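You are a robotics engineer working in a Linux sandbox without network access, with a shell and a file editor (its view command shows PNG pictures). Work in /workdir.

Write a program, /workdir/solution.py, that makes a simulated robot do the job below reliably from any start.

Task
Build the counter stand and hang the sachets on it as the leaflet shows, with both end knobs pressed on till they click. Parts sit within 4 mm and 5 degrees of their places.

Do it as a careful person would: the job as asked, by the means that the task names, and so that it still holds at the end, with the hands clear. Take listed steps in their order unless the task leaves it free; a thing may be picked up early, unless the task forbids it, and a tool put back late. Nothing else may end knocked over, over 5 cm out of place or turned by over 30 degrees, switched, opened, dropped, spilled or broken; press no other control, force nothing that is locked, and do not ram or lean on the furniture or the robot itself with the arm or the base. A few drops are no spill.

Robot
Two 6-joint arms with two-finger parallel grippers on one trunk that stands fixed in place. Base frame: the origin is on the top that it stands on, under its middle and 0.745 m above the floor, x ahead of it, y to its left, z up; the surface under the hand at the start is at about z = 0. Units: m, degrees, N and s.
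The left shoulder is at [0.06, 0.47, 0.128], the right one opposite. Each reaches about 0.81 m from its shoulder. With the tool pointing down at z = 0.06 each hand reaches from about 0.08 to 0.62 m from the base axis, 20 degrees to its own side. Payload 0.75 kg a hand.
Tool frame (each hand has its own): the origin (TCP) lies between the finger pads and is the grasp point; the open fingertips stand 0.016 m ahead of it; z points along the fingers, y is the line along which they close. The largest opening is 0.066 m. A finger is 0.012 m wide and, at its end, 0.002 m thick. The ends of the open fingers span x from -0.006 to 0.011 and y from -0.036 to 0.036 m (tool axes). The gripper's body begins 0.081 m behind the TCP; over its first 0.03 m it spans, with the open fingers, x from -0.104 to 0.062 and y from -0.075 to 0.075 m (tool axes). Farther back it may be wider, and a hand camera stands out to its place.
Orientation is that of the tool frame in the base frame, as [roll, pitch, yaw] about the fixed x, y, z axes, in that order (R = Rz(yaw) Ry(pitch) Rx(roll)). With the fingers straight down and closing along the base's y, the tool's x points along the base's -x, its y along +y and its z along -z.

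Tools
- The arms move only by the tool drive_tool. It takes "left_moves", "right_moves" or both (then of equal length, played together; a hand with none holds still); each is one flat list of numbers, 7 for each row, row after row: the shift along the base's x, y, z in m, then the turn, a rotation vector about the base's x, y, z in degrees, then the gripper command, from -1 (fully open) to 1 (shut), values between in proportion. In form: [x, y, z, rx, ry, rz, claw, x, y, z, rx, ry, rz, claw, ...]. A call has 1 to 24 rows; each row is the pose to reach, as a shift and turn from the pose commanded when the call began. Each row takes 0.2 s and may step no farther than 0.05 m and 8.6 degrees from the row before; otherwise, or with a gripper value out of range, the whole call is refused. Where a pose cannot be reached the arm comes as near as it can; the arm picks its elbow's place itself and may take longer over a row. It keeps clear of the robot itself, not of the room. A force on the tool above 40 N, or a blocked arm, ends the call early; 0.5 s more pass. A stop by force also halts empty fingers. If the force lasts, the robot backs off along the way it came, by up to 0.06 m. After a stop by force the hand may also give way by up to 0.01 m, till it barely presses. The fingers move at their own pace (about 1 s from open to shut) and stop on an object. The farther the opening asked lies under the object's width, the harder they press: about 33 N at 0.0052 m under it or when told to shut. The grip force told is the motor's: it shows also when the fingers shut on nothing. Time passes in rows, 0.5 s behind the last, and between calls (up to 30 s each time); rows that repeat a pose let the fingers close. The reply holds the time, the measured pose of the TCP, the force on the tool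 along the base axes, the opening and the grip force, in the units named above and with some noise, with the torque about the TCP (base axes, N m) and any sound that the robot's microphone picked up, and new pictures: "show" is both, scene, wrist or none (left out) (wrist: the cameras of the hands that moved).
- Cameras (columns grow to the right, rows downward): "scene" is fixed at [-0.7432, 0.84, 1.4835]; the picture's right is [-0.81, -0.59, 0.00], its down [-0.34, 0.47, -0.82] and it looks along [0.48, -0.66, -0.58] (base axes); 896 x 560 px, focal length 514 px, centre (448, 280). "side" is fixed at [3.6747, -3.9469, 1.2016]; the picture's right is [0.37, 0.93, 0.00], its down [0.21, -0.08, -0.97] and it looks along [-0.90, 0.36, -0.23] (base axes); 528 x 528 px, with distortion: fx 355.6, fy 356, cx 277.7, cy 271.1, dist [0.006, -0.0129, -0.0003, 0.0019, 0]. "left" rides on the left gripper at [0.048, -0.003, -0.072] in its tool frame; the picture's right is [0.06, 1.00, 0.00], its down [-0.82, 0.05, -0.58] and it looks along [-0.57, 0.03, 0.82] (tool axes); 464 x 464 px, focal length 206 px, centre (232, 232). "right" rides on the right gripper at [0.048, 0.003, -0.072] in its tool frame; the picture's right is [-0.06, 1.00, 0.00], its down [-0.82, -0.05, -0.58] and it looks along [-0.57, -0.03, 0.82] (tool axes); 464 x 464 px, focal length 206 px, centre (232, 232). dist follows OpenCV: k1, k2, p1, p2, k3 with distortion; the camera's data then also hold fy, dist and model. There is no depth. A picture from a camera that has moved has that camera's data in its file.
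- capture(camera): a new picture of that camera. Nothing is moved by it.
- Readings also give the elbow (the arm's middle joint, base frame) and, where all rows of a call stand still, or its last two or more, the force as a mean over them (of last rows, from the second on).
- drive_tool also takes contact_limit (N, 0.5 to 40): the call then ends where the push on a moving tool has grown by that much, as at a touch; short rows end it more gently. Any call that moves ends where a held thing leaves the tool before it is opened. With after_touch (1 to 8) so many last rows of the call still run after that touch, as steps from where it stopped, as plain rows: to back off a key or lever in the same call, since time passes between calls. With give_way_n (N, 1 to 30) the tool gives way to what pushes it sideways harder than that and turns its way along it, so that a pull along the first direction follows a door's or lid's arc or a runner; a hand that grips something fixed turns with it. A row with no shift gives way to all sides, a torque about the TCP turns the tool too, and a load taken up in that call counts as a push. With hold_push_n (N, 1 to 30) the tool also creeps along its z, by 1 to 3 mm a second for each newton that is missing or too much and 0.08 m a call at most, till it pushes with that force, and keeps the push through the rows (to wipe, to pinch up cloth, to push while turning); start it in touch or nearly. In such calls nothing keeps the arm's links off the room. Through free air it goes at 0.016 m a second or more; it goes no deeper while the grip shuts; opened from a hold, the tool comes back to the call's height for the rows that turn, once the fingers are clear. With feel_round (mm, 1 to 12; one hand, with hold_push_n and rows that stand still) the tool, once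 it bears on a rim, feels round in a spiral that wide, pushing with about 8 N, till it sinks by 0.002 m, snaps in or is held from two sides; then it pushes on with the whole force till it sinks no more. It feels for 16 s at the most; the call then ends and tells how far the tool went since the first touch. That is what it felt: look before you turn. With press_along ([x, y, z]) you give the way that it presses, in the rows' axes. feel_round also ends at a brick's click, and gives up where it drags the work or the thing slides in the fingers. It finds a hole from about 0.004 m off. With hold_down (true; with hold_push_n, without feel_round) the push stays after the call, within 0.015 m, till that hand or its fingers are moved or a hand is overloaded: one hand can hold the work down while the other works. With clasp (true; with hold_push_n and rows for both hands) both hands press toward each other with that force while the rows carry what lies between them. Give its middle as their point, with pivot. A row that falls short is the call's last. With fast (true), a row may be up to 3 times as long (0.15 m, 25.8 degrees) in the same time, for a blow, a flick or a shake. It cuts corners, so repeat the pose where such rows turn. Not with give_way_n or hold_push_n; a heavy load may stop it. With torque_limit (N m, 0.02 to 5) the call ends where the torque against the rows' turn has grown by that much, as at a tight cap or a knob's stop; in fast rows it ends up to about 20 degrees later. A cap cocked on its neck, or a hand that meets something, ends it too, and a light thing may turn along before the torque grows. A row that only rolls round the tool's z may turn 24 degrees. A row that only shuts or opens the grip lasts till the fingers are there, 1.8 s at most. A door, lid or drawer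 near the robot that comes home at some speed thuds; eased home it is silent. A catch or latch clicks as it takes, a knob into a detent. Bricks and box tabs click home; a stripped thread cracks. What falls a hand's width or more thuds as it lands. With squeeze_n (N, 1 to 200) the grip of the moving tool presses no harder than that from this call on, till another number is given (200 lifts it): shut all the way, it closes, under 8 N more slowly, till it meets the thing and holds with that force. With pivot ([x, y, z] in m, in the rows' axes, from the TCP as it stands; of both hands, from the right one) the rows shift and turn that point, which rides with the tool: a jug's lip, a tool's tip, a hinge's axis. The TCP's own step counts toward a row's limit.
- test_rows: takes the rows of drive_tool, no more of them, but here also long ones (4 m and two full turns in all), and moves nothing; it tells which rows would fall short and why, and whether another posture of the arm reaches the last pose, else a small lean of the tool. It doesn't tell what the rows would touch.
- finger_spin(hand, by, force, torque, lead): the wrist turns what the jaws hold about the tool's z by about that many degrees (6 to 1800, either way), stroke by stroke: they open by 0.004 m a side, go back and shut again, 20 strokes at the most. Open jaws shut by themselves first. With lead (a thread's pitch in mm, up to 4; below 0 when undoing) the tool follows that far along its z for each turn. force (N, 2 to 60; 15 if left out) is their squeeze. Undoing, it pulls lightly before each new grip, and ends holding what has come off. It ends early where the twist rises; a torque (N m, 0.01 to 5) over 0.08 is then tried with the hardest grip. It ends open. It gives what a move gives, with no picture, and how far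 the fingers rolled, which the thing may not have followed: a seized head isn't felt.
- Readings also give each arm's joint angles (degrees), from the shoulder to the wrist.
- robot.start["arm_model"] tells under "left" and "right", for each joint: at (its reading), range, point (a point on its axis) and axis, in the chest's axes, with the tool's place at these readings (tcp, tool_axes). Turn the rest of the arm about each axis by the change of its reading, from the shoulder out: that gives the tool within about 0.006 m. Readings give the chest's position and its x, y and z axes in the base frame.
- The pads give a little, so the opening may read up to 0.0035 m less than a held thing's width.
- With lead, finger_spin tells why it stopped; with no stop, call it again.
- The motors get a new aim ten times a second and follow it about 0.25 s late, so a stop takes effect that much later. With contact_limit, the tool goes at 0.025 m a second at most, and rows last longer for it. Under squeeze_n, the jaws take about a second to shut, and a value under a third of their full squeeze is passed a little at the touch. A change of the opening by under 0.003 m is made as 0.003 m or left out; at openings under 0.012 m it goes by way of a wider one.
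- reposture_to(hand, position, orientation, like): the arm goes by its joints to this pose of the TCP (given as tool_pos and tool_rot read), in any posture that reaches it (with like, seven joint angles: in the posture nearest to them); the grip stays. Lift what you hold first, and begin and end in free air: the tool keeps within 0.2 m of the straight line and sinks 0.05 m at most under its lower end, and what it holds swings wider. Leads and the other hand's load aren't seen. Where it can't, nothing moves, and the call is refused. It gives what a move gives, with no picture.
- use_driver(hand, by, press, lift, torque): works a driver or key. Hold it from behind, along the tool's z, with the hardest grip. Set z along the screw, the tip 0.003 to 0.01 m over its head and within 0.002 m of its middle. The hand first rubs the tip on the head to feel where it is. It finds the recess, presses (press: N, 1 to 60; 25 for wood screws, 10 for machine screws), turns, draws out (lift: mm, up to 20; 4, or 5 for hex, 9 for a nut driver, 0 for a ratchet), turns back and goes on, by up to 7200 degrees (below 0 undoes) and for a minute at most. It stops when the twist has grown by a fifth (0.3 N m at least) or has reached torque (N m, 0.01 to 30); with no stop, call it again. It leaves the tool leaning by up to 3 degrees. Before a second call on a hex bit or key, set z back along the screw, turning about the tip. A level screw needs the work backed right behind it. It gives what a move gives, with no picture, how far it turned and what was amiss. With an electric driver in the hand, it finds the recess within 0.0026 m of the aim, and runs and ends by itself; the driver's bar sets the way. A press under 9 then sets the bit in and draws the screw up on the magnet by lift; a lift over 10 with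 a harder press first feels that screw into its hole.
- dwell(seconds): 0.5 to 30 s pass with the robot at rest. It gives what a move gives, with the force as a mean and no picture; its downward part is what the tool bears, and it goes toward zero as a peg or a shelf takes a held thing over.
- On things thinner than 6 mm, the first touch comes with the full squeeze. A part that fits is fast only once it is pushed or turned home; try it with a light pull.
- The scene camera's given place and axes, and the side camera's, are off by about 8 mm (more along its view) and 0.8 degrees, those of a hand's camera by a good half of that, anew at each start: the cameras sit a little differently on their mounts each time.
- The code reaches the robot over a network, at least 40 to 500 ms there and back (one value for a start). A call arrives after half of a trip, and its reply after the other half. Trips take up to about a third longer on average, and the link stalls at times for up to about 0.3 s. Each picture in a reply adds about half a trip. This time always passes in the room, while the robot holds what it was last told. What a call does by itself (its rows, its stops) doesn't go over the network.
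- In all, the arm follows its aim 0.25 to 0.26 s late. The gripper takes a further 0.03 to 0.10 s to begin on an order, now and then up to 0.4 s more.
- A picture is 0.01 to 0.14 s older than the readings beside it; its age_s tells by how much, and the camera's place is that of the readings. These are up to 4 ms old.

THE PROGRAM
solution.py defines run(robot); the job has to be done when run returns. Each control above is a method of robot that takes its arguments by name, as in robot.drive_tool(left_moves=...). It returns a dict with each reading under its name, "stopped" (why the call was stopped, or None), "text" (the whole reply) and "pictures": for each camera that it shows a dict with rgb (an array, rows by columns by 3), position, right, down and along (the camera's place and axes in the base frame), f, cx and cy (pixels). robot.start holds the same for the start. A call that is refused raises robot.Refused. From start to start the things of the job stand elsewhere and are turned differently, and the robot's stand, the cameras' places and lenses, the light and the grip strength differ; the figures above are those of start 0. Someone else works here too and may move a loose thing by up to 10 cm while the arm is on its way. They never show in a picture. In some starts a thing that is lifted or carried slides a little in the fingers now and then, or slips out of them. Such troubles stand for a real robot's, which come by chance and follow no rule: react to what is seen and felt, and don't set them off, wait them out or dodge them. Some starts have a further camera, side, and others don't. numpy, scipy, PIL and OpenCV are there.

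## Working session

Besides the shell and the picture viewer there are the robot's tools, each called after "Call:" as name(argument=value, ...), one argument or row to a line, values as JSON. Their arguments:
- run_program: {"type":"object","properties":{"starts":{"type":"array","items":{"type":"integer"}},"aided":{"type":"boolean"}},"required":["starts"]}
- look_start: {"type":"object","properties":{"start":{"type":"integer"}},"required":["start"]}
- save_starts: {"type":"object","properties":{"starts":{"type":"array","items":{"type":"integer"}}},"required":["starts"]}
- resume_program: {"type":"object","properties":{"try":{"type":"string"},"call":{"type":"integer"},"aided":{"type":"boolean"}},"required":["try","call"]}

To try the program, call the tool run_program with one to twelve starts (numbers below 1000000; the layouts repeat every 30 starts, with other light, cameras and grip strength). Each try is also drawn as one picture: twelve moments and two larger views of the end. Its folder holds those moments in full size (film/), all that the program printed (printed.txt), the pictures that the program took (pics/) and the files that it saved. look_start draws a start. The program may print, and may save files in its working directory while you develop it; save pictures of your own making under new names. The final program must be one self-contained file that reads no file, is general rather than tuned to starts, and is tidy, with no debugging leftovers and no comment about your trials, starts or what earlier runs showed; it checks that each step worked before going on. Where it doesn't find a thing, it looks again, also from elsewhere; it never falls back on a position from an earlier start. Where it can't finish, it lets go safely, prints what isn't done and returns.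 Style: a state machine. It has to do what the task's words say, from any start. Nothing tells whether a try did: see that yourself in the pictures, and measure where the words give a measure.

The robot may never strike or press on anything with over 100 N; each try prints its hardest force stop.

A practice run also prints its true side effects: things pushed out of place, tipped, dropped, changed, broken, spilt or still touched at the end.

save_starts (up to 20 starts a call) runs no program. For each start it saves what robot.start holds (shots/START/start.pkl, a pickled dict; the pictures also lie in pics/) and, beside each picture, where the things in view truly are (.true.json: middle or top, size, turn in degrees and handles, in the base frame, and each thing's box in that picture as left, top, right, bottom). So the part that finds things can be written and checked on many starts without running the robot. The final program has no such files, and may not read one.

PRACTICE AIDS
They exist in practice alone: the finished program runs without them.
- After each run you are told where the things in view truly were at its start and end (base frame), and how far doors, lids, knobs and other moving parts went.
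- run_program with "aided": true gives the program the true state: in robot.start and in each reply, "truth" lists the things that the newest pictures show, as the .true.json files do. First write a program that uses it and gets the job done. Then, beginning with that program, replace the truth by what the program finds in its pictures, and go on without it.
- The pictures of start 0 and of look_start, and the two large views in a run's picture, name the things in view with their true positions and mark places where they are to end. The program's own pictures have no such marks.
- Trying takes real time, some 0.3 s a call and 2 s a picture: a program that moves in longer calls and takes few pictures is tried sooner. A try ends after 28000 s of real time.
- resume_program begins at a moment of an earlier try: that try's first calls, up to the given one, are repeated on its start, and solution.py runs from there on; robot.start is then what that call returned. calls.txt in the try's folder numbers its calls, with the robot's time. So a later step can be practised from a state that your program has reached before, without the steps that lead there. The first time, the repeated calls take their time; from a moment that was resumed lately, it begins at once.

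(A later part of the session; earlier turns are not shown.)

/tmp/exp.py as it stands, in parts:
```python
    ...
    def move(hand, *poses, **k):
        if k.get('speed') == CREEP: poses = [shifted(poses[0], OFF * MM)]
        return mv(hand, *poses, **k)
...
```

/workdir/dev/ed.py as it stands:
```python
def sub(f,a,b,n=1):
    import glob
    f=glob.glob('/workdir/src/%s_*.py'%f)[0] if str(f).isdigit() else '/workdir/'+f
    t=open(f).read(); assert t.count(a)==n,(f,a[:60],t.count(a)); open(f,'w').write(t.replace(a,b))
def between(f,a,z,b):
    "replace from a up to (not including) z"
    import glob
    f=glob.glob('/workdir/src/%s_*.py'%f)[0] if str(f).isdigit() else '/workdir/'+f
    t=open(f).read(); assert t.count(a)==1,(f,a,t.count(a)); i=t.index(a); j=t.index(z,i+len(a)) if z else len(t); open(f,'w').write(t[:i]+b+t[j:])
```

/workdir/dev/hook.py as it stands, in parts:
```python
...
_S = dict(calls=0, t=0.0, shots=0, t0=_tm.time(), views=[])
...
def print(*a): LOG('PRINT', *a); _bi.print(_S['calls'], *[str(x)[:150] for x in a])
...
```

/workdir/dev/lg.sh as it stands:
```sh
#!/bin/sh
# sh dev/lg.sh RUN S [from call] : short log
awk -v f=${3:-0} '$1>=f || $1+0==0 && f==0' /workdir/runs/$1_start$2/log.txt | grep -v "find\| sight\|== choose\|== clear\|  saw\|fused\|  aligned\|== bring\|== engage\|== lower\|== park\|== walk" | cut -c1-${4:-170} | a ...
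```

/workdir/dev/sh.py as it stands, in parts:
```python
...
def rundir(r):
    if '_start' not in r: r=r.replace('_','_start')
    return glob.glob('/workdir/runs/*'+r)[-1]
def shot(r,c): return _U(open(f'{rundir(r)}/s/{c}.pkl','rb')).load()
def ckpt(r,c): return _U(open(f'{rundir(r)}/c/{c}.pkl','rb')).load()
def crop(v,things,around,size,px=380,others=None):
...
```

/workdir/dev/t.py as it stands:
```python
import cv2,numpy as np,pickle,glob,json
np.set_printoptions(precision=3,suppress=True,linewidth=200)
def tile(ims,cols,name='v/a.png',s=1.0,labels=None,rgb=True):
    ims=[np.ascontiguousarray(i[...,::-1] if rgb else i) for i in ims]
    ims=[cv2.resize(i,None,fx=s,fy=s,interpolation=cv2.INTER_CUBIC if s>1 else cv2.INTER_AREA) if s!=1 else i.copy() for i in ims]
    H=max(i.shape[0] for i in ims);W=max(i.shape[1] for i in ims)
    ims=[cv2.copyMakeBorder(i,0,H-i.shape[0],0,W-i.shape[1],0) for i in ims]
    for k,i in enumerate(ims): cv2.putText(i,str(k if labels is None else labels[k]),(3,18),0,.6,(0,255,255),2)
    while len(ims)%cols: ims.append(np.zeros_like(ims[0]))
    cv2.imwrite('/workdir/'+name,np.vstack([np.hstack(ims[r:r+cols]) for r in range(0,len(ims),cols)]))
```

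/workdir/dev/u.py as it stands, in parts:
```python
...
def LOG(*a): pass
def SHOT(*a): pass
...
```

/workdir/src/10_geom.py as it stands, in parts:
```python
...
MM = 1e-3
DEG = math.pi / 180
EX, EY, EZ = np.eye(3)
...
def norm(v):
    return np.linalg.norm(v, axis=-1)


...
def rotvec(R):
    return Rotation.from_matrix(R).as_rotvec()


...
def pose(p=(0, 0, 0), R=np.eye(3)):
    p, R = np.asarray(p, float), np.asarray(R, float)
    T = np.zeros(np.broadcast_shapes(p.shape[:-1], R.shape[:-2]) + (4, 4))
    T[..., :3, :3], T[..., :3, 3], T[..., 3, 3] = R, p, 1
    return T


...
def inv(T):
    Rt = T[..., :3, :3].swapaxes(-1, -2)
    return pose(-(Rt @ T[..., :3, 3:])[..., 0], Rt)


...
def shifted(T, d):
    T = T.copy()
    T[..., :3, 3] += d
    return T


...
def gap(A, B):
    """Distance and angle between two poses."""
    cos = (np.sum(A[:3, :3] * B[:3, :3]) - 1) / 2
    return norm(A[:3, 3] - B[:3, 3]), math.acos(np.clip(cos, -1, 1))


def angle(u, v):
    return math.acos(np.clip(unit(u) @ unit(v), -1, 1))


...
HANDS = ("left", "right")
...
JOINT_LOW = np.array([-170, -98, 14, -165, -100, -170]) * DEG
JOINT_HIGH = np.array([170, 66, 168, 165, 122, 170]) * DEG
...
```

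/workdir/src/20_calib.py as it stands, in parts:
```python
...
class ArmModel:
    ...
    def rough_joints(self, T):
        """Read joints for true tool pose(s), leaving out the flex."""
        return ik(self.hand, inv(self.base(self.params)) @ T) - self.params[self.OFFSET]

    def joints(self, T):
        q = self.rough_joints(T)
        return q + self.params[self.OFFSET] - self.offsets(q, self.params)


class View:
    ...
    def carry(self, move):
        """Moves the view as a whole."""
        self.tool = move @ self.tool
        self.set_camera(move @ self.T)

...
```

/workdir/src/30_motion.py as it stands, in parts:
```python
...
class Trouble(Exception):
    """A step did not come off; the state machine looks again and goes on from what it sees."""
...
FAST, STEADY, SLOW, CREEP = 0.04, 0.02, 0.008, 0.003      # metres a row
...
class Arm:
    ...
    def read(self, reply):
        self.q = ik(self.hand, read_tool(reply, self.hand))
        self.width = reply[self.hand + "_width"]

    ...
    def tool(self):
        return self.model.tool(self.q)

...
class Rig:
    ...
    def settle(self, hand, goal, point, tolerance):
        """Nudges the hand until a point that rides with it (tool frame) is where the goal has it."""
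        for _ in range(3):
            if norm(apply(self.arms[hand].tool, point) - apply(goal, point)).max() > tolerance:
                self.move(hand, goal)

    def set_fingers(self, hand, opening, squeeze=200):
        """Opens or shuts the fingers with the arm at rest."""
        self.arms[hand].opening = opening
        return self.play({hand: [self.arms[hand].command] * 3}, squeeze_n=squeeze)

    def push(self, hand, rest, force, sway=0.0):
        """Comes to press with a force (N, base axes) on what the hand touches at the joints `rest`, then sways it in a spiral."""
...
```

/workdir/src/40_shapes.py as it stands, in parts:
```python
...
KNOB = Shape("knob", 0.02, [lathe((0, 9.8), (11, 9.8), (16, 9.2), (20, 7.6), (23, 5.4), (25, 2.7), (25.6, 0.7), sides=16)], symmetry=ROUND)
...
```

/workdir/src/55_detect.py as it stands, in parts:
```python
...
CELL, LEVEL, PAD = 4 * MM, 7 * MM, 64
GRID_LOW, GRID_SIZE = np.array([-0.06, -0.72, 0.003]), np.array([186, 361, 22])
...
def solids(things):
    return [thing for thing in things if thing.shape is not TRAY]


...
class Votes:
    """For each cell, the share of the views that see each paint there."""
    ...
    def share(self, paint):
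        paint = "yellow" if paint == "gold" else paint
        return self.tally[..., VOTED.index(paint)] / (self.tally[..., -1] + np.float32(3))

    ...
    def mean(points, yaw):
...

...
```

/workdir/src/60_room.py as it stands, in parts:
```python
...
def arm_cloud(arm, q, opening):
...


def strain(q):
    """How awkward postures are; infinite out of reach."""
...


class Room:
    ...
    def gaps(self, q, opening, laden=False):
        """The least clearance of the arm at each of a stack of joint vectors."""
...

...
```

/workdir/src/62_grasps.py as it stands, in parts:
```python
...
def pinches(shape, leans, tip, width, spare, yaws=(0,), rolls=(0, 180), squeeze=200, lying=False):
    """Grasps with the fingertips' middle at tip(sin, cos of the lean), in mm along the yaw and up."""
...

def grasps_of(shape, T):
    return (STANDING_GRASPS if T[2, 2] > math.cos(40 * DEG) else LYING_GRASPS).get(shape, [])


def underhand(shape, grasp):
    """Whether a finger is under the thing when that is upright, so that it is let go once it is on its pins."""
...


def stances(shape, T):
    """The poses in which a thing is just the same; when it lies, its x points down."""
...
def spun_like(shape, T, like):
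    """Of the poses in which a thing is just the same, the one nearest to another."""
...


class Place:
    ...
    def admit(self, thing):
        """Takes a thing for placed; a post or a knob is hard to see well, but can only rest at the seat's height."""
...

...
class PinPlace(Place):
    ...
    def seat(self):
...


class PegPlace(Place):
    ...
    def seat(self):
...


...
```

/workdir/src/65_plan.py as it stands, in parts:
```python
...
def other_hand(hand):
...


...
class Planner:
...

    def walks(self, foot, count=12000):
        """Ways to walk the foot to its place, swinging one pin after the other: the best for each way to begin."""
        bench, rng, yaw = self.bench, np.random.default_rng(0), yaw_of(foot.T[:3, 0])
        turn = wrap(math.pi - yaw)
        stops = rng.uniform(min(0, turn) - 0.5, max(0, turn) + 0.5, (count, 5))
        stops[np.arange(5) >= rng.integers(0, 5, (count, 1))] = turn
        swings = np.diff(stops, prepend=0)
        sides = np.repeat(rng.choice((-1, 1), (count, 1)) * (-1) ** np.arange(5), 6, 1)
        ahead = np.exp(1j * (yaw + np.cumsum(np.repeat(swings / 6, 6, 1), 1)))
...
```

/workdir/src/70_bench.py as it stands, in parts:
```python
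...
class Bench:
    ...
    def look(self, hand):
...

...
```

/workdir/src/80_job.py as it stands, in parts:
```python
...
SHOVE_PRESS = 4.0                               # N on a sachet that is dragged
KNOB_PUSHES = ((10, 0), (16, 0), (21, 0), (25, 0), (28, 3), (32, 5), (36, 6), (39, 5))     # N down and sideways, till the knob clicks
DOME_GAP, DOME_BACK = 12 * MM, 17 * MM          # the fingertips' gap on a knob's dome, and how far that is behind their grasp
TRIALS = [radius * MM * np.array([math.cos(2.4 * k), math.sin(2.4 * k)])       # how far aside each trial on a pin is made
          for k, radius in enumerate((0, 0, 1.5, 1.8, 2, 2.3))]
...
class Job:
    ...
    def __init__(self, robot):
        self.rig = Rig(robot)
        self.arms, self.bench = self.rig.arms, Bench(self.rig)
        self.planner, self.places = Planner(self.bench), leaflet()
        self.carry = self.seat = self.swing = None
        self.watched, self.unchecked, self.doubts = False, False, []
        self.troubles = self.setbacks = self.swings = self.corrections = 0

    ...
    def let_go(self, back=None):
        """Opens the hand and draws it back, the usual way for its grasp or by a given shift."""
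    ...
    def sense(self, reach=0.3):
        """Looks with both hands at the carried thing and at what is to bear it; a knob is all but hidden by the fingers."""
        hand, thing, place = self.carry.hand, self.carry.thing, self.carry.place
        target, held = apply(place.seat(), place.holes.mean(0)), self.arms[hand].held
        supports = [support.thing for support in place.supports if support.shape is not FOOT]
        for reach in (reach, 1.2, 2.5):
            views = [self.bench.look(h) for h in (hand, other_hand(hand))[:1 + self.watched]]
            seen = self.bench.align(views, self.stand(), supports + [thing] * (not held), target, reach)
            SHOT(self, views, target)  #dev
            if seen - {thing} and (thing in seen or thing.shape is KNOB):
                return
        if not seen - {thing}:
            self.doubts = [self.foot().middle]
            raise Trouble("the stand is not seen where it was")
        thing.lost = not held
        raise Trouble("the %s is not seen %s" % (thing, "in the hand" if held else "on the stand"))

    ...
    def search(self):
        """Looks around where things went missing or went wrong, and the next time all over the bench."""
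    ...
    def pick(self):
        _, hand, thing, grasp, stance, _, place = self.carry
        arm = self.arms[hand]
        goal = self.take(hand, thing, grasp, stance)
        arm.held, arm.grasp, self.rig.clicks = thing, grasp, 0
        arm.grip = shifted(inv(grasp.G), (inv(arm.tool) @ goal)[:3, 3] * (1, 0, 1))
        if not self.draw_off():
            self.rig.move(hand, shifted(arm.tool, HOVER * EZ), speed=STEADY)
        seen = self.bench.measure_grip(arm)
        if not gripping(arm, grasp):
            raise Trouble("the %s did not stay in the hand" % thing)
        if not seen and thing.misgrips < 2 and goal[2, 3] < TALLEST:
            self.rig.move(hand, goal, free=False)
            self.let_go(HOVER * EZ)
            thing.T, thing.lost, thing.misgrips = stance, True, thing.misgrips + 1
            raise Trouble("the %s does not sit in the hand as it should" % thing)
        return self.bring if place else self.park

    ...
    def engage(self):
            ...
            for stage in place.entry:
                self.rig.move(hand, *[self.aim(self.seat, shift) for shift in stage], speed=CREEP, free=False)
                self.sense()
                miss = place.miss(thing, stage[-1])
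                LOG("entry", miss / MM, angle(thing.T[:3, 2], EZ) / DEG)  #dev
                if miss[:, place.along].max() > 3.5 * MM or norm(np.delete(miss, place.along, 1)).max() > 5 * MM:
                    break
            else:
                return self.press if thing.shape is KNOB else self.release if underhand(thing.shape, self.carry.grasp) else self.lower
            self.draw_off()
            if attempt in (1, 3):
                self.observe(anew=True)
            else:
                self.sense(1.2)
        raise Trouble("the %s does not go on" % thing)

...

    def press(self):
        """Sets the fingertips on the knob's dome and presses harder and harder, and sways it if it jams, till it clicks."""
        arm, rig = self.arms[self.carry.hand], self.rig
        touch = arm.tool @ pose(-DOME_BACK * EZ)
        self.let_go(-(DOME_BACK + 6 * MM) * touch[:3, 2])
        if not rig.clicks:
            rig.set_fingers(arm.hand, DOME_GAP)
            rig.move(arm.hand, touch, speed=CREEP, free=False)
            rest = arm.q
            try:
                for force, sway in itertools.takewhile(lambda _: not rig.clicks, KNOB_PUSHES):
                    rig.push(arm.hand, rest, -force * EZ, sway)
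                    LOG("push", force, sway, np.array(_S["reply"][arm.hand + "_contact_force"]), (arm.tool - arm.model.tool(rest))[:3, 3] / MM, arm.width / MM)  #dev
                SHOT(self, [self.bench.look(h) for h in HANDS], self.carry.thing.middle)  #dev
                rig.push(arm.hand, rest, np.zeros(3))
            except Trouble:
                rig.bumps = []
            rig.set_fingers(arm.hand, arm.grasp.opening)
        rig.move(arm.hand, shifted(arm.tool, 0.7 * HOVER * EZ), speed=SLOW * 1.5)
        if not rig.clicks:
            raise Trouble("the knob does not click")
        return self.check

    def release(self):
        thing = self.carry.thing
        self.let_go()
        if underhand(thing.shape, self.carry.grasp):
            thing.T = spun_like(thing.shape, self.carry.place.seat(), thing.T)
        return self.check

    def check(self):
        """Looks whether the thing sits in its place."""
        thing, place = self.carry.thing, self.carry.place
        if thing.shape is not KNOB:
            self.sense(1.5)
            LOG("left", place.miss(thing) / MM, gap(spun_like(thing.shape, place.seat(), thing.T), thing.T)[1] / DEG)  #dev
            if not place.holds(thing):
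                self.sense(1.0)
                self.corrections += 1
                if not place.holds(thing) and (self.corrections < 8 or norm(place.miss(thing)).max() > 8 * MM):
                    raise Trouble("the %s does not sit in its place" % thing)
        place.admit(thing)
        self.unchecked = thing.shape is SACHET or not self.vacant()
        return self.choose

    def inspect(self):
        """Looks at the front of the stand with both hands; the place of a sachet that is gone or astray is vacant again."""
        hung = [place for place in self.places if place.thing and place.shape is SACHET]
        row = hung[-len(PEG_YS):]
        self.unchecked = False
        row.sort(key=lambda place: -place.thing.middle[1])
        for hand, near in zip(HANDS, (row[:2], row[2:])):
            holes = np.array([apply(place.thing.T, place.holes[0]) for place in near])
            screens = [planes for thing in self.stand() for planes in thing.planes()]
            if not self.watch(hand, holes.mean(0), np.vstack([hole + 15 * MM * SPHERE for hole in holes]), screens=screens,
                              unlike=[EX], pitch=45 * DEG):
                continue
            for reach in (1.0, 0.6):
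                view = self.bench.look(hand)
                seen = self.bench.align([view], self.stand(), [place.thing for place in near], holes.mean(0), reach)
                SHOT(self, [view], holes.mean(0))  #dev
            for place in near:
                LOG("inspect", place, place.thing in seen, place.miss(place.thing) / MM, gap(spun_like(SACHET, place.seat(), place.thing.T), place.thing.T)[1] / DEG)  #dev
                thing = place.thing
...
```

```bash
cd /workdir; sh dev/lg.sh 032 51 440 170 | head -60; grep " find " runs/032_start51/log.txt | awk '$1>440' | cut -c1-100 | head -30; echo; sh dev/lg.sh 032 70 440 170 | head -40;  grep " find " runs/032_start70/log.txt | awk '$1>440' | cut -c1-100 | head
```

```text
 p [0.0 -3.3 -0.9] 0.63; p [0.9 -2.9 -1.2] 0.39; p [0.7 -1.3 -1.7] 0.26; p [0.6 -0.8 -0.1] 0.10; 455 entry [0.3 -0.5 -1.1] 0.31; 458 home [0.2 -0.3 0.7] 0.32;
458 847 == release
460 852 == check 462 left [0.1 -0.7 -0.3] 0.45;
462 852 == pick left chrome post step 5, chrome post lean 15 cost 0.10 473 grip 8.70 9.00 [0.5 -0.9 1.4];
474 880 REPLY drive_tool stopped in row 6 (left hand): the held thing left the tool; the commanded pose is now the measured one
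474 880 PRINT Trouble: the move was stopped: stopped in row 6 (left hand): the held thing left the tool; the commanded pose is now the measured one
474 880 == recover
475 882 == search
487 909 base white tray 0.89 0.56 [-2.5 -121.5 5.5]
487 909 base grey foot 0.71 0.71 [-0.7 -0.5 -1.2]
487 909 == pick left chrome post step 5, chrome post lean 45 cost 1.12
490 925 PRINT Trouble: the chrome post is not where it was
490 925 == recover
490 925 == search
499 950 == pick left chrome post step 5, chrome post lean 75 cost 4.20
510 1004 PRINT Trouble: the left hand does not get to the chrome post
510 1004 == recover
510 1004 == pick left chrome post step 5, chrome post lean 90 cost 3.24
513 1008 PRINT Trouble: a move of the left hand is out of reach
513 1008 == recover
513 1008 == pick left chrome post step 5, chrome post lean 75 cost 2.85
515 1016 PRINT Trouble: the chrome post is not where it was
515 1016 == recover
515 1016 == search
525 1045 == pick left chrome post step 5, chrome post lean 75 cost 0.30
528 1062 PRINT Trouble: the chrome post is not where it was
528 1062 == recover
528 1062 == search
537 1089 base white tray 0.84 0.84 [-1.6 4.2 -0.0]
537 1089 == search
571 1191 base white tray 0.76 0.76 [-0.2 3.7 0.8]
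571 1191 base white tray 0.61 0.56 [1.7 0.1 0.1]
571 1191 base grey foot 0.74 0.74 [-1.0 -0.3 -0.6]
571 1191 == search
608 1314 base white tray 0.78 0.78 [0.2 3.5 1.0]
608 1314 base white tray 0.62 0.77 [-0.7 0.7 6.1]
608 1314 base grey foot 0.75 0.74 [-0.7 -0.0 -0.6]
608 1314 == search
642 1436 base white tray 0.73 0.73 [-1.5 4.1 2.7]
642 1436 base white tray 0.68 0.68 [-0.9 0.4 -0.7]
642 1436 base grey foot 0.77 0.77 [-0.8 -0.5 -0.7]
642 1436 == finish
645 1477 PRINT Not done: step 5, chrome post; step 6, red rail; step 7, purple sachet; step 7, blue sachet; step 7, green sachet; step 7, orange sachet; step 8, yellow he
645 1477 END real 2501.16 cpu 374.11
487 909 find chrome post 0.35 [-8.5 341.2 24.7] 85.16
499 950 find chrome post 0.37 [0.3 351.1 16.8] 91.20
525 1045 find chrome post 0.34 [479.1 259.1 27.3] 90.12
537 1089 find chrome post 0.23 [440.3 -144.1 19.4] 92.22
537 1089 find chrome post 0.12 [280.2 167.3 32.7] 90.96
571 1191 find chrome post 0.25 [-1.6 352.8 16.6] 85.55
571 1191 find chrome post 0.14 [274.1 167.9 26.7] 84.85
608 1314 find chrome post 0.30 [-1.7 350.4 17.5] 90.61
608 1314 find chrome post 0.08 [251.3 154.9 22.3] 85.32
642 1436 find chrome post 0.24 [490.5 225.9 27.4] 86.25
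642 1436 find chrome post 0.21 [295.5 171.2 15.5] 85.73


444 796 parked at [81.2 136.6 0.7]
447 801 == pick left red rail step 6, red rail lean 15 cost 0.37 456 grip 29.50 30.00 [0.2 -0.2 0.9];
459 832 REPLY drive_tool stopped in row 23 (left hand): the held thing left the tool; the commanded pose is now the measured one
459 832 PRINT Trouble: the move was stopped: stopped in row 23 (left hand): the held thing left the tool; the commanded pose is now the measured one
459 832 == recover
460 834 == search
471 858 base white tray 0.81 0.84 [-1.4 8.1 0.9]
471 858 base grey foot 0.68 0.69 [-1.0 -0.0 -1.6]
471 858 == search
503 944 base white tray 0.69 0.66 [-3.0 9.1 0.4]
503 944 base white tray 0.72 0.72 [-1.3 0.1 -0.0]
503 944 base grey foot 0.68 0.68 [-0.9 -0.1 -1.8]
503 944 == search
538 1048 base white tray 0.81 0.81 [-2.7 6.2 -0.7]
538 1048 base white tray 0.76 0.76 [-0.8 -0.4 -0.1]
538 1048 base grey foot 0.72 0.72 [-0.7 -0.6 -1.6]
538 1048 == search
574 1154 base white tray 0.72 0.73 [-1.7 7.0 2.0]
574 1154 base white tray 0.78 0.79 [-1.5 0.1 0.4]
574 1154 base grey foot 0.67 0.67 [-0.3 -0.1 -1.2]
574 1154 == finish
577 1176 PRINT Not done: step 6, red rail; step 7, purple sachet; step 7, blue sachet; step 7, green sachet; step 7, orange sachet; step 8, yellow header; step 9, gold kn
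577 1176 END real 2108.08 cpu 218.48
471 858 find red rail 0.13 [172.5 85.0 21.3] 0.62
471 858 find red rail 0.13 [171.7 88.5 22.0] 0.47
503 944 find red rail 0.03 [170.0 87.9 21.9] 0.81
503 944 find red rail 0.08 [167.5 109.4 29.1] 1.05
538 1048 find red rail 0.05 [160.7 137.8 28.3] 0.45
538 1048 find red rail 0.03 [172.8 82.3 22.9] 0.92
574 1154 find red rail 0.06 [164.6 120.4 22.0] 0.98
```

```bash
cd /workdir; sed -n 1,263p src/50_fit.py | grep -n "^def \|^class \|    def " ; sed -n '/^def fit/,/^def fused/p' src/50_fit.py; cat dev/sh.py
```

```text
17:def to_hsv(colours):
21:def likeness(paint, hsv):
30:def hidden(view, points, pieces=()):
36:def wood_samples(view, loose):
49:def balance(view, usual):
58:def nudged(T, twist, about):
62:def freedom(across, up, tilt, turn):
67:def outline(thing, T, view, others, most):
94:def in_front(view, thing, T, others):
105:def painted_alike(thing, others):
112:class Trace:
115:    def __init__(self, thing, T, views, others, reach, most=90):
139:    def find_edges(self, strips, painted, backed, paint):
159:    def match(self, twist, sigma):
166:    def scores(self, twists, sigma):
179:def fit(thing, T, views, free, others=(), search=True):
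208:def twist_of(move, about):
212:def recentred(about, to):
217:def fused(sightings, count):
232:def paint_samples(thing, T, points, views, others):
246:def paint_match(thing, T, views, others=()):
252:def ends_match(thing, T, views, others):
def fit(thing, T, views, free, others=(), search=True):
    """The pose near T (within a few times `free`) that lays the outline best on the edges."""
    about, x = apply(T, thing.shape.middle), np.zeros(free.shape[1])
    size = norm(norm(free[:3])) + 0.6 * thing.shape.radius * norm(norm(free[3:]))
    pixels = size * max([view.f / max(norm(about - view.eye), 0.07) for view in views], default=0)
    stages = [("cloud", 1.2), ("cloud", 0.4), ("descent", 2.0), ("scan", 1.8)] if search else [("descent", 2.0)]
    for stage, spread in stages + [("descent", 1.2)]:
        reach = 5 if stage == "descent" else int(np.clip(1.8 * spread * pixels, 4, 45))
        trace = Trace(thing, nudged(T, free @ x, about), views, others, reach, 50 if stage == "cloud" else 90)
        if trace.count < 6:
            return Fit(T, 0.0, 0)
        A, step = trace.J @ free, np.zeros_like(x)
        for shrink in (1.0, 0.5, 0.25):
            if stage == "descent":
                weight, miss = trace.match(free @ step, spread * (0.5 + 0.5 * shrink))
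                step += np.linalg.solve(A.T * weight @ A + np.eye(len(x)), A.T @ (weight * miss) - x - step)
                continue
            if stage == "cloud":
                tries, sigma = spread * shrink * DRAWS[:, :len(x)], np.clip(0.22 * spread * pixels * shrink, 1, 4)
            else:
                directions = np.linalg.eigh(A.T @ A)[1].T
                tries, sigma = np.vstack([np.outer(np.linspace(-5, 5, 81) * shrink, d) for d in directions]), 1.0
            tries = np.vstack([step, step + tries])
            step = tries[np.argmax(trace.scores(tries @ free.T, sigma) - 0.003 * np.sum((x + tries) ** 2, 1))]
        x = x + step
    weight, miss = trace.match(free @ step, 1.0)
    return Fit(nudged(T, free @ x, about), float(weight.mean()), trace.count, np.column_stack([trace.J, miss]) * np.sqrt(weight)[:, None])


def twist_of(move, about):
    return np.r_[apply(move, about) - about, rotvec(move[:3, :3])]


def recentred(about, to):
    """Takes twists about one point to the same twists about another."""
    return np.block([[np.eye(3), -skew(to - about)], [np.zeros((3, 3)), np.eye(3)]])


def fused(sightings, count):
# python dev/sh.py RUN CALL... [-z half-size] [-n no overlay]: overlay shots -> v/a.png
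exec(open('/workdir/dev/u.py').read())
class _U(pickle.Unpickler):
    def persistent_load(s,p):
        if p[0]=='shape': return globals()[p[1].upper()]
        return globals()[p[1]] if p[0]=='cls' else None
def rundir(r):
    if '_start' not in r: r=r.replace('_','_start')
    return glob.glob('/workdir/runs/*'+r)[-1]
def shot(r,c): return _U(open(f'{rundir(r)}/s/{c}.pkl','rb')).load()
def ckpt(r,c): return _U(open(f'{rundir(r)}/c/{c}.pkl','rb')).load()
def crop(v,things,around,size,px=380,others=None):
    c,z=v.project(np.array(around)); r=min(size*v.f/max(z,.03),232) if size else 232
    c=np.clip(c,r,463-r); s=px/(2*r); M=np.array([[s,0,px/2-s*c[0]],[0,s,px/2-s*c[1]]])
    im=cv2.warpAffine(np.uint8(255*np.clip(v.rgb*v.gain/255,0,1)**.75),M,(px,px),flags=cv2.INTER_CUBIC)
    for t in things:
        o=outline(t,t.T,v,in_front(v,t,t.T,things if others is None else others),400)
        if o is None: continue
        for p in v.project(o[0])[0]@M[:,:2].T+M[:,2]: cv2.circle(im,tuple(np.int32(np.round(p*8))),5,(0,255,255),-1,cv2.LINE_AA,3)
    return im
if __name__=='__main__' and sys.argv[0].endswith('sh.py'):
    A=sys.argv[1:]; size=None; plain='-n' in A; A=[a for a in A if a!='-n']
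    if '-z' in A: i=A.index('-z'); size=float(A[i+1]); del A[i:i+2]
    ims=[];lab=[]
    for a in A:
        if '_' in a: r=a; continue
        D=shot(r,a)
        for v in D['views']: ims.append(crop(v,[] if plain else [t for t in solids(D['things']) if not t.lost],D['target'],size)); lab.append(a+v.hand[0])
    tile(ims,min(4,len(ims)),labels=lab)
```

```bash
cd /workdir; cp -r src /tmp/src_032; python - <<'P'
exec(open('dev/ed.py').read())
sub(62,'''def grasps_of(shape, T):''','''DOME_TOUCHES = pinches(KNOB, (0, 7, 15, 22, 30), lambda s, c: (7 * s, 21 + 5 * s), 12, 24)     # the tips' low corners on top
DOME_HOVER = 12 * MM


def grasps_of(shape, T):''')
sub(65,'''    def walks(self, foot, count=12000):''','''    def touch(self, hand, knob):
        """The best way, near the present one, to set the fingertips on a knob's dome."""
        arm, other = self.arms[hand], self.arms[other_hand(hand)]
        room = self.bench.room(hand, without=[knob], extra=[arm_cloud(other, other.q, other.width)])
        touches = [touch._replace(G=inv(knob.T) @ T @ touch.G) for T in stances(KNOB, knob.T) for touch in DOME_TOUCHES]
        tools = arm.bias @ knob.T @ np.array([touch.G for touch in touches])
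        costs = room.costs(np.stack([tools, shifted(tools, DOME_HOVER * EZ)], 1), touches[0].opening)
        turns = norm(rotvec(tools[:, :3, :3] @ arm.tool[:3, :3].T))
        return touches[np.argmin(np.minimum(costs, 20) + [8 * touch.cost for touch in touches] + turns + 30 * (turns > 40 * DEG))]

    def walks(self, foot, count=12000):''')
between(80,'KNOB_PUSHES =','TRIALS =','''KNOB_PUSHES = ((10, 0), (16, 0), (21, 0), (25, 0), (28, 3), (32, 4), (36, 5), (39, 5))     # N down and sideways, till the knob clicks
''')
sub(80,'''(thing in seen or thing.shape is KNOB):''','''(thing in seen or held and thing.shape is KNOB):''')
sub(80,'''return self.press if thing.shape is KNOB else self.release if underhand(thing.shape, self.carry.grasp) else self.lower''',
'''return self.release if thing.shape is KNOB or underhand(thing.shape, self.carry.grasp) else self.lower''')
between(80,'    def press(self):','    def check(self):','''    def release(self):
        thing, place = self.carry.thing, self.carry.place
        if thing.shape is KNOB:
            if self.rig.clicks:
                place.admit(thing)
            self.let_go(-KNOB_BACK * self.arms[self.carry.hand].tool[:3, 2])
            return self.check if place.thing else self.press
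        self.let_go()
        if underhand(thing.shape, self.carry.grasp):
            thing.T = spun_like(thing.shape, place.seat(), thing.T)
        return self.check

    def press(self):
        """Sets the fingertips on the knob's dome and presses harder and harder, and sways it if it jams, till it clicks."""
        hand, knob, place = self.carry.hand, self.carry.thing, self.carry.place
        arm, rig = self.arms[hand], self.rig
        knob.T, self.presses = place.seat() @ pose(2 * MM * EZ), self.presses + 1
        touch = self.planner.touch(hand, knob)
        LOG("touch lean", angle(touch.G[:3, 2], -EZ) / DEG, gap(arm.tool, knob.T @ touch.G)[1] / DEG)  #dev
        rig.move(hand, shifted(arm.bias @ knob.T @ touch.G, DOME_HOVER * EZ))
        self.sense(0.6)
        rig.set_fingers(hand, touch.width)
        goal = arm.bias @ pose(knob.T[:3, 3], place.seat()[:3, :3]) @ touch.G
        rig.settle(hand, shifted(goal, 4 * MM * EZ), np.zeros(3), 1.2 * MM)
        rig.move(hand, goal, speed=CREEP, free=False)
        rest = arm.q
        try:
            for force, sway in KNOB_PUSHES:
                if rig.clicks or gap(arm.tool, goal)[0] > SLID_OFF:
                    break
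                rig.push(hand, rest, -force * EZ, sway)
                LOG("push", force, sway, np.array(_S["reply"][hand + "_contact_force"]), (arm.tool - goal)[:3, 3] / MM, arm.width / MM)  #dev
            SHOT(self, [self.bench.look(h) for h in HANDS], knob.middle)  #dev
            rig.push(hand, arm.q, np.zeros(3))
        except Trouble:
            rig.bumps = []
        if rig.clicks:
            place.admit(knob)
        rig.set_fingers(hand, touch.opening)
        rig.move(hand, shifted(goal, DOME_HOVER * EZ))
        if rig.clicks:
            return self.check
        if self.presses < 3:
            return self.press
        self.sense(1.2)
        raise Trouble("the knob does not click")

''')
sub(80,'TRIALS =','''KNOB_BACK, SLID_OFF = 23 * MM, 7 * MM          # how far the open hand backs off a knob; how far the tips stray at most on its dome
TRIALS =''')
sub(80,'self.troubles = self.setbacks = self.swings = self.corrections = 0','self.troubles = self.setbacks = self.swings = self.corrections = self.presses = 0')
sub(80,'arm.held, arm.grasp, self.rig.clicks = thing, grasp, 0','arm.held, arm.grasp, self.rig.clicks, self.presses = thing, grasp, 0, 0')
P
cat > /tmp/t6.py <<'P'
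exec(open('/workdir/dev/sh.py').read().split('if __name__')[0])
import re
for r in ['032_52','032_54','032_55','032_59','032_56']:
    L=open(rundir(r)+'/log.txt').read()
    for c in re.findall(r'^(\d+) \d+ == press',L,re.M):
        job,name,_=ckpt(r,c)
        hand,knob,place=job.carry.hand,job.carry.thing,job.carry.place
        arm=job.arms[hand]; arm.held=None
        knob.T=place.seat()@pose(2*MM*EZ)
        t=job.planner.touch(hand,knob)
        T=arm.bias@knob.T@t.G
        print(r,c,hand,'was',round(angle(arm.tool[:3,2],-EZ)/DEG),'now',round(angle(t.G[:3,2],-EZ)/DEG),'turn',round(gap(arm.tool,T)[1]/DEG),strain(arm.model.rough_joints(np.array([T,shifted(T,DOME_HOVER*EZ)]))).round(2),knob.T[:3,3].round(3), (arm.model.joints(np.array([shifted(T,DOME_HOVER*EZ)]))/DEG).round())
P
cat dev/u.py | head -20; python /tmp/t6.py
```

```text
import os
os.environ['OPENBLAS_NUM_THREADS']='1'
exec(open('/workdir/dev/t.py').read())
for _f in sorted(glob.glob('/workdir/src/[1-8]*.py')): exec(compile(open(_f).read(),_f,'exec'))
import time,sys
def LOG(*a): pass
def SHOT(*a): pass
def load_views(run,models=None):
    L=pickle.load(open(f'/workdir/runs/{run}/log.pkl','rb'))
    P=[(i,h,r) for i,(n,k,r) in enumerate(L) for h in HANDS if h in r.get('pictures',{}) and h+'_width' in r]
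    if models is None:
        models={}
        for h in HANDS:
            M=np.array([inv(read_tool(r,h))@read_camera(r['pictures'][h]) for i,g,r in P if g==h])
            models[h]=ArmModel(h,pose(M[:,:3,3].mean(0),Rotation.from_matrix(M[:,:3,:3]).mean().as_matrix()))
    V=[]
    for i,h,r in P: V.append(View(models[h],r['pictures'][h],r[h+'_width'])); V[-1].i=i
    return models,V
def showp(models):
    for h,m in models.items():
032_52 863 left was 35 now 22 turn 14 [0. 0.] [ 0.299 -0.003  0.26 ] [[-61.  26.  39.  -6.  95.  12.]]
032_52 920 left was 21 now 22 turn 1 [0. 0.] [ 0.302 -0.003  0.259] [[-61.  26.  40.  -6.  94.  12.]]
032_52 1042 right was 24 now 22 turn 2 [0. 0.] [ 0.3   -0.003  0.259] [[ 60.  24.  44.   6.  93. -14.]]
032_54 671 left was 14 now 15 turn 1 [0.69 0.75] [0.301 0.015 0.26 ] [[-65.  29.  34.   8. 104. 162.]]
032_54 710 left was 25 now 15 turn 11 [0.   0.12] [0.301 0.015 0.259] [[-63.  31.  30.   4. 105.  -3.]]
032_54 781 right was 27 now 22 turn 6 [0.  0.1] [0.302 0.017 0.261] [[ 62.  33.  29.   4.  97. -10.]]
032_54 853 right was 29 now 22 turn 7 [0.   0.11] [0.301 0.018 0.26 ] [[63. 33. 28.  3. 97. -9.]]
032_54 941 left was 15 now 15 turn 15 [0.33 0.53] [0.302 0.015 0.259] [[ -60.   32.   29.   -5.  107. -153.]]
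032_54 1006 right was 3 now 0 turn 2 [0.02 0.05] [ 0.304 -0.214  0.259] [[ 48.   2.  73.  -3. 105. -26.]]
032_55 773 left was 14 now 15 turn 1 [0. 0.] [0.286 0.023 0.259] [[-62.  25.  41.  -3. 101.  12.]]
032_55 818 left was 1 now 0 turn 2 [0.03 0.08] [0.304 0.252 0.26 ] [[-42.  -4.  79.   1. 106.  33.]]
032_59 601 left was 14 now 7 turn 7 [0.08 0.2 ] [0.276 0.045 0.26 ] [[-63.  26.  37.  -1. 110.  -4.]]
032_59 651 right was 7 now 7 turn 1 [0.19 0.19] [ 0.29  -0.186  0.259] [[ 47.  -0.  76.   8. 101. 124.]]
032_56 784 left was 6 now 7 turn 1 [0.01 0.01] [0.282 0.103 0.26 ] [[-58.  13.  58.  -3. 101.  20.]]
032_56 823 right was 8 now 7 turn 2 [0. 0.] [ 0.29  -0.126  0.259] [[ 56.   9.  63.   1. 100. -20.]]
```

```bash
cd /workdir; cat > /tmp/t7.py <<'P'
exec(open('/workdir/dev/sh.py').read().split('if __name__')[0])
print(JOINT_LOW/DEG,JOINT_HIGH/DEG)
for r,c in [('032_52',863),('032_54',781)]:
        job,name,_=ckpt(r,c)
        hand,knob,place=job.carry.hand,job.carry.thing,job.carry.place
        arm=job.arms[hand]; arm.held=None; other=job.arms[other_hand(hand)]
        knob.T=place.seat()@pose(2*MM*EZ)
        room = job.bench.room(hand, without=[knob], extra=[arm_cloud(other, other.q, other.width)])
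        room0 = job.bench.room(hand, without=[knob])
        for t in DOME_TOUCHES:
            tools=arm.bias@stances(KNOB,knob.T)@t.G
            W=np.stack([tools, shifted(tools, DOME_HOVER * EZ)], 1)
            turns = norm(rotvec(tools[:, :3, :3] @ arm.tool[:3, :3].T))
            k=turns.argmin()
            if turns[k]>1: continue
            q=arm.model.rough_joints(W[k])
            print(r,round(math.sqrt(t.cost/1.5)/DEG),round(turns[k]/DEG),strain(q).round(2),(q[1]/DEG).round(),(room.gaps(np.nan_to_num(q),t.opening)/MM).round(),(room0.gaps(np.nan_to_num(q),t.opening)/MM).round())
P
python /tmp/t7.py
```

```text
[-170.  -98.   14. -165. -100. -170.] [170.  66. 168. 165. 122. 170.]
032_52 0 36 [inf inf] [-63.  nan  nan  nan  nan  nan] [44. 44.] [44. 44.]
032_52 0 36 [inf inf] [-63.  nan  nan  nan  nan  nan] [44. 44.] [44. 44.]
032_52 7 29 [inf inf] [-62.  nan  nan  nan  nan  nan] [44. 44.] [44. 44.]
032_52 7 43 [inf inf] [-64.  nan  nan  nan  nan  nan] [44. 44.] [44. 44.]
032_52 15 21 [0.71  inf] [-62.  nan  nan  nan  nan  nan] [17. 44.] [17. 44.]
032_52 15 50 [inf inf] [-64.  nan  nan  nan  nan  nan] [44. 44.] [44. 44.]
032_52 22 14 [0. 0.] [-61.  26.  39.  -6.  95.  12.] [17. 16.] [17. 16.]
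032_52 30 6 [0.01 0.01] [-60.  17.  56.  -8.  79.  14.] [17. 16.] [17. 16.]
032_54 0 27 [inf inf] [64. nan nan nan nan nan] [44. 44.] [44. 44.]
032_54 0 27 [inf inf] [64. nan nan nan nan nan] [44. 44.] [44. 44.]
032_54 7 20 [inf inf] [64. nan nan nan nan nan] [44. 44.] [44. 44.]
032_54 7 34 [inf inf] [65. nan nan nan nan nan] [44. 44.] [44. 44.]
032_54 15 13 [inf inf] [63. nan nan nan nan nan] [44. 44.] [44. 44.]
032_54 15 42 [inf inf] [65. nan nan nan nan nan] [44. 44.] [44. 44.]
032_54 22 6 [0.  0.1] [ 62.  33.  29.   4.  97. -10.] [14. 15.] [14. 15.]
032_54 22 49 [inf inf] [66. nan nan nan nan nan] [44. 44.] [44. 44.]
032_54 30 3 [0. 0.] [ 62.  21.  51.   6.  79. -12.] [14. 14.] [14. 14.]
```

```bash
cd /workdir; ls runs/032_start51/s | sort -n | awk -F. '$1>=474' | tr '\n' ' '; awk '$1>=487 && $1<=528' runs/032_start51/log.txt | grep "sight chrome" | cut -c1-120; cat > /tmp/t8.py <<'P'
exec(open('/workdir/dev/sh.py').read().split('if __name__')[0])
ims=[];lab=[]
P=np.array([0.004,0.354,0.015])
for c in (490,499,502,505,515):
    try: D=shot('032_51',c)
    except Exception as e: print(c,'none'); continue
    V=D['views']
    V=sorted(V,key=lambda v:norm(v.eye-P))[:2]
    for v in V: ims.append(crop(v,[t for t in solids(D['things']) if t.colour=='chrome'],P,0.1)); lab.append(str(c)+v.hand[0])
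tile(ims,4,labels=lab)
P
python /tmp/t8.py
```

```text
487.pkl 490.pkl 499.pkl 503.pkl 505.pkl 513.pkl 515.pkl 525.pkl 528.pkl 537.pkl 571.pkl 608.pkl 642.pkl 490 925 sight chrome post 0.23 51 0.69 [-2.0 -4.9 -0.1] 85.25
503 987 sight chrome post 0.37 75 0.62 [-10.8 -1.7 -0.2] 90.88
505 988 sight chrome post 0.38 75 0.60 [-0.4 -0.0 0.1] 90.90
513 1008 sight chrome post 0.35 54 0.80 [4.0 0.5 0.0] 90.93
515 1016 sight chrome post 0.21 60 0.65 [-6.1 -0.3 -0.2] 90.60
528 1062 sight chrome post 0.13 73 0.19 [6.7 7.3 -0.3] 89.54
502 none
```

View /workdir/v/a.png

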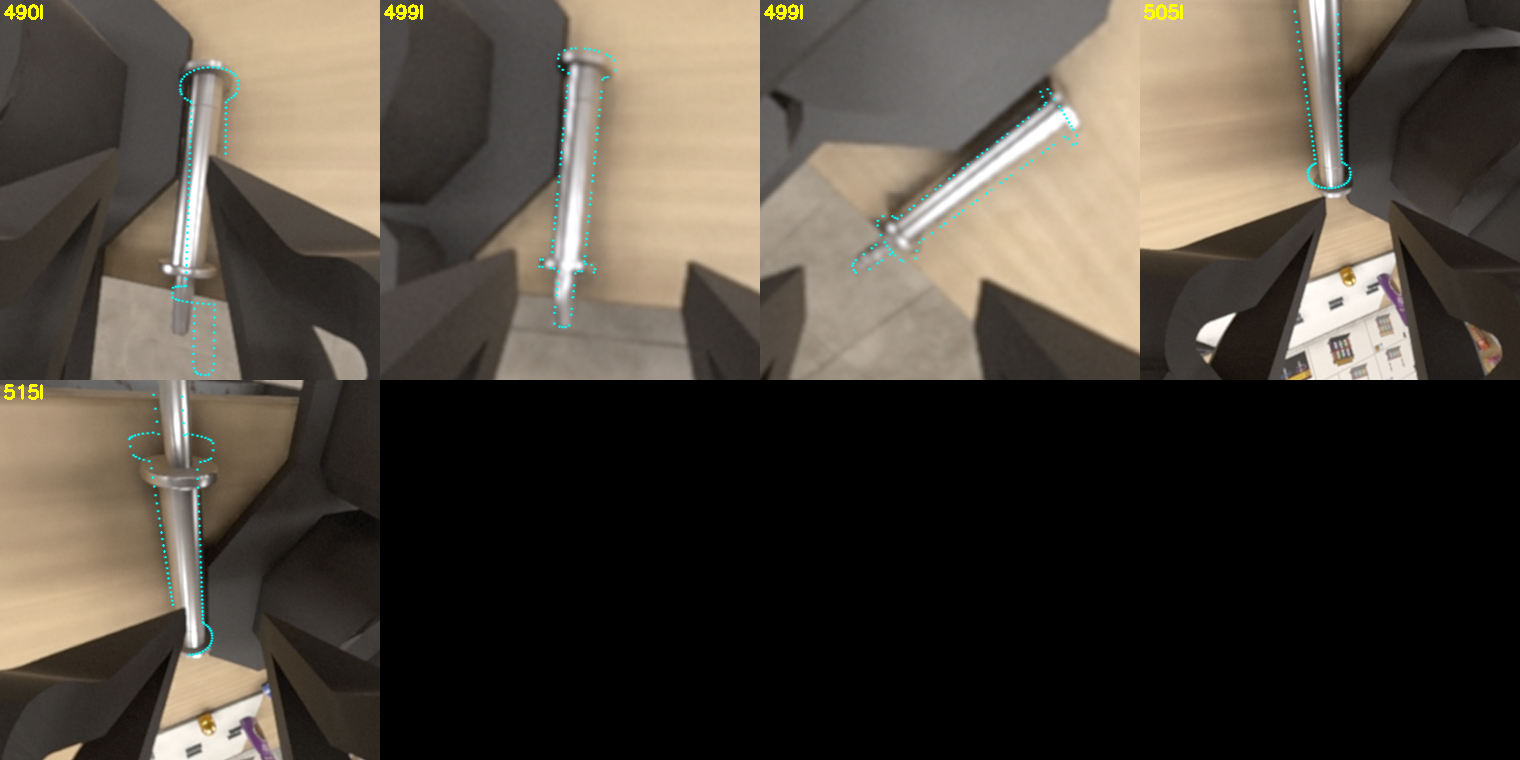

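```bash
cd /workdir; python - <<'P'
import glob,re
n=0
for d in sorted(glob.glob('runs/0[23]*_start*')):
    try: L=open(d+'/log.txt').read().splitlines()
    except: continue
    if int(d[5:8])<23 or 'resumed' in L[0]: continue
    n+=1; last=None; picks=0
    for i,l in enumerate(L):
        if '== pick' in l: last=l; picks+=1
        if '== walk' in l: last=l
        if 'PRINT Trouble' in l and ('left the tool' in l or 'did not stay' in l or 'in the hand' in l and 'not seen' in l):
            st=[x for x in L[:i] if ' == ' in x][-1].split()[3]
            f=[x for x in L[i:i+400] if ' find ' in x][:1]
            print(d[5:],l.split()[0],st,' '.join(last.split()[4:10])[:44],'|',re.search(r'row \d+|stay|seen',l).group(0),'|',' '.join(f[0].split()[3:]) if f else '', '|', 'BUILT' if any('is built' in x for x in L) else '')
print(n)
P
```

```text
023_start10 85 bring left black post step 2, black | row 9 | blue sachet 0.55 [257.9 548.4 51.3] 0.84 | 
023_start10 766 park left red rail step 6, red | row 6 |  | 
023_start9 369 bring left orange sachet step 4, orange | row 15 | orange sachet 0.62 [228.3 286.0 50.9] 0.67 | BUILT
024_start11 329 pick left chrome post step 5, chrome | row 5 | chrome post 0.63 [255.7 181.8 77.0] 0.10 | BUILT
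024_start3 123 walk  | row 20 | grey foot 0.82 [309.9 -7.3 17.1] 0.11 | BUILT
024_start3 820 press left gold knob step 9, gold | row 6 |  | BUILT
024_start8 57 walk  | row 19 | grey foot 0.76 [319.0 8.3 17.6] 0.39 | BUILT
026_start0 347 pick left chrome post step 5, chrome | row 5 | chrome post 0.29 [455.4 229.4 29.2] 92.06 | BUILT
026_start12 340 bring left chrome post step 5, chrome | row 6 | chrome post 0.28 [179.5 313.7 17.7] 98.41 | 
026_start27 373 lower left blue sachet step 4, blue | seen |  | BUILT
026_start5 37 walk  | row 15 | grey foot 0.81 [373.6 -20.8 17.3] 0.14 | BUILT
026_start5 101 walk  | row 14 |  | BUILT
029_start13 841 press right gold knob step 9, gold | row 5 |  | BUILT
029_start14 784 press right gold knob step 9, gold | row 6 |  | 
029_start18 735 press right gold knob step 9, gold | row 6 |  | BUILT
032_start51 130 pick right black post step 2, black | row 6 | black post 0.69 [267.3 -250.2 76.1] 0.21 | 
032_start51 474 pick left chrome post step 5, chrome | row 6 | chrome post 0.35 [-8.5 341.2 24.7] 85.16 | 
032_start52 99 park left orange sachet [172.0 116.0] lean | row 13 | orange sachet 0.73 [211.7 195.4 12.4] 87.33 | 
032_start52 162 pick right black post step 2, black | row 5 | black post 0.72 [264.1 -323.2 76.1] 0.22 | 
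032_start52 233 engage left red rail step 3, red | row 5 | red rail 0.10 [390.5 75.1 18.4] 1.50 | 
032_start54 637 bring left gold knob step 9, gold | row 8 | gold knob 0.73 [259.9 235.5 20.3] 0.52 | BUILT
032_start56 52 walk  | row 12 | grey foot 0.77 [233.4 -8.6 17.6] 0.30 | BUILT
032_start56 416 pick right yellow header [172.0 -280.0] lean | row 5 | yellow header 0.76 [490.3 -291.9 40.6] 0.75 | BUILT
032_start56 602 bring left purple sachet step 7, purple | row 13 | purple sachet 0.68 [273.2 234.0 52.0] 0.82 | BUILT
032_start67 55 walk  | row 6 | grey foot 0.82 [315.4 -12.5 17.1] 0.39 | BUILT
032_start70 459 bring left red rail step 6, red | row 23 | red rail 0.13 [172.5 85.0 21.3] 0.62 | 
34
```

```bash
cd /workdir; cat > /tmp/t9.py <<'P'
exec(open('/workdir/dev/sh.py').read().split('if __name__')[0])
D=shot('032_70',471); V=D['views']; things=D['things']
known=[t for t in things if not t.lost]
t0=time.time(); votes=Votes(V,known); print(time.time()-t0)
S=votes.share('red'); print(S.max(),[(th,(S>th).sum()) for th in (.3,.4,.5,.6,.7)])
cells=np.argwhere(S>0.5); P=GRID_LOW+cells*(CELL,CELL,LEVEL)
print(P.mean(0),P.min(0),P.max(0))
ims=[crop(v,[],np.array([0.154,0.161,0.078]),0.2) for v in V]
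tile(ims,4,labels=[v.hand for v in V])
P
python /tmp/t9.py
```

```text
0.2688944339752197
0.84210527 [(0.3, np.int64(7725)), (0.4, np.int64(5293)), (0.5, np.int64(4242)), (0.6, np.int64(1091)), (0.7, np.int64(939))]
[0.154 0.131 0.078] [ 0.04  -0.064  0.003] [0.636 0.512 0.15 ]
```

View /workdir/v/a.png

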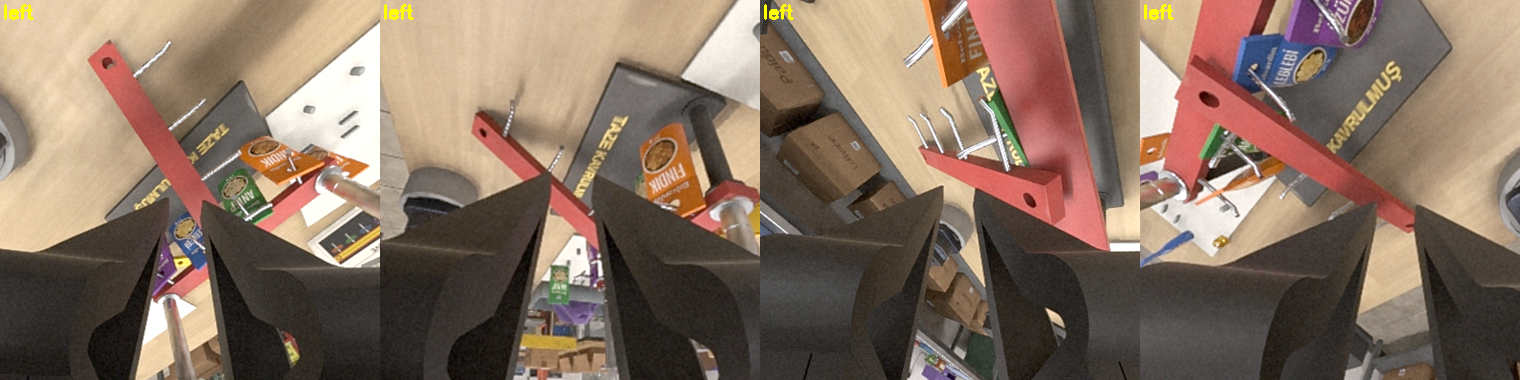

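```bash
cd /workdir; sed -n '/^def pose/,/^def blend/p' src/10_geom.py | head -90; sed -n '/^def nudged/,/^def outline/p' src/50_fit.py; grep -n "DRAWS =" src/*.py; sed -n '/^def paint_samples/,$p' src/50_fit.py
```

```text
def pose(p=(0, 0, 0), R=np.eye(3)):
    p, R = np.asarray(p, float), np.asarray(R, float)
    T = np.zeros(np.broadcast_shapes(p.shape[:-1], R.shape[:-2]) + (4, 4))
    T[..., :3, :3], T[..., :3, 3], T[..., 3, 3] = R, p, 1
    return T


def flat_pose(x, y, z, yaw):
    return pose((x, y, z), axis_rot(2, yaw))


def inv(T):
    Rt = T[..., :3, :3].swapaxes(-1, -2)
    return pose(-(Rt @ T[..., :3, 3:])[..., 0], Rt)


def apply(T, points):
    return np.asarray(points, float) @ T[:3, :3].T + T[:3, 3]


def shifted(T, d):
    T = T.copy()
    T[..., :3, 3] += d
    return T


def turned(T, R, about):
    """T turned by R (base axes) about a point."""
    return pose(about - R @ about, R) @ T


def blend(A, B, s):
def nudged(T, twist, about):
    return shifted(turned(T, rot(twist[3:]), about), twist[:3])


def freedom(across, up, tilt, turn):
    """Independent shifts and turns of a thing, one sigma each, as columns."""
    return np.diag([across, across, up, tilt, tilt, turn])


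def outline(thing, T, view, others, most):
src/50_fit.py:176:DRAWS = np.random.default_rng(0).standard_normal((400, 6))
def paint_samples(thing, T, points, views, others):
    """How like the thing's paint the views are at points of its frame; other things there or in front are left out."""
    shape, likes = thing.shape, [np.zeros(0)]
    for view in views:
        free = apply(T, points[~pierced(apply(inv(T), view.eye), points, shape.planes[len(shape.painted_planes):])])
        pixels, depth = view.project(free)
        shown = view.inside(pixels, depth) & ~hidden(view, free, in_front(view, thing, T, others))
        if shown.any():
            hsv = to_hsv(view.colours(pixels[shown][None]))
            like = likeness({**GLOSSY, **PALE}.get(thing.colour, thing.colour), hsv)
            likes.append(np.maximum(like, likeness("white", hsv))[0] if thing.colour == "chrome" else like[0])
    return np.concatenate(likes)


def paint_match(thing, T, views, others=()):
    """How far the thing's place in the views has its paint; the shaft of a standing chrome post may mirror the bench."""
    spots = [thing.shape.core] + [POST_FLANGES] * bool(thing.colour == "chrome" and T[2, 2] > 0.9)
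    return max(float(np.mean(np.r_[0, paint_samples(thing, T, points, views, others)])) for points in spots)


def ends_match(thing, T, views, others):
    """Whether a bar's paint ends where the bar does, as far as can be seen; its long edges fit wherever it slides."""
    twins = [planes for other in others if other.colour == thing.colour for planes in moved_planes(
        other.shape.planes, T if other is thing else other.T)]
    for side in (-1, 1):
        within, beyond = (box((-8, 8), side * (130 + np.array(ys)), (3, 6)) * MM for ys in ((-18, -12, -6), (10, 16, 22)))
        painted = paint_samples(thing, T, within, views, others)
        bare = np.concatenate([1 - paint_samples(thing, T, beyond[~pierced(view.eye, apply(T, beyond), twins, 9)], [view], others)
                               for view in views])
        if any(len(samples) > 3 and samples.mean() < 0.4 for samples in (painted, bare)):
            return False
    return True
```

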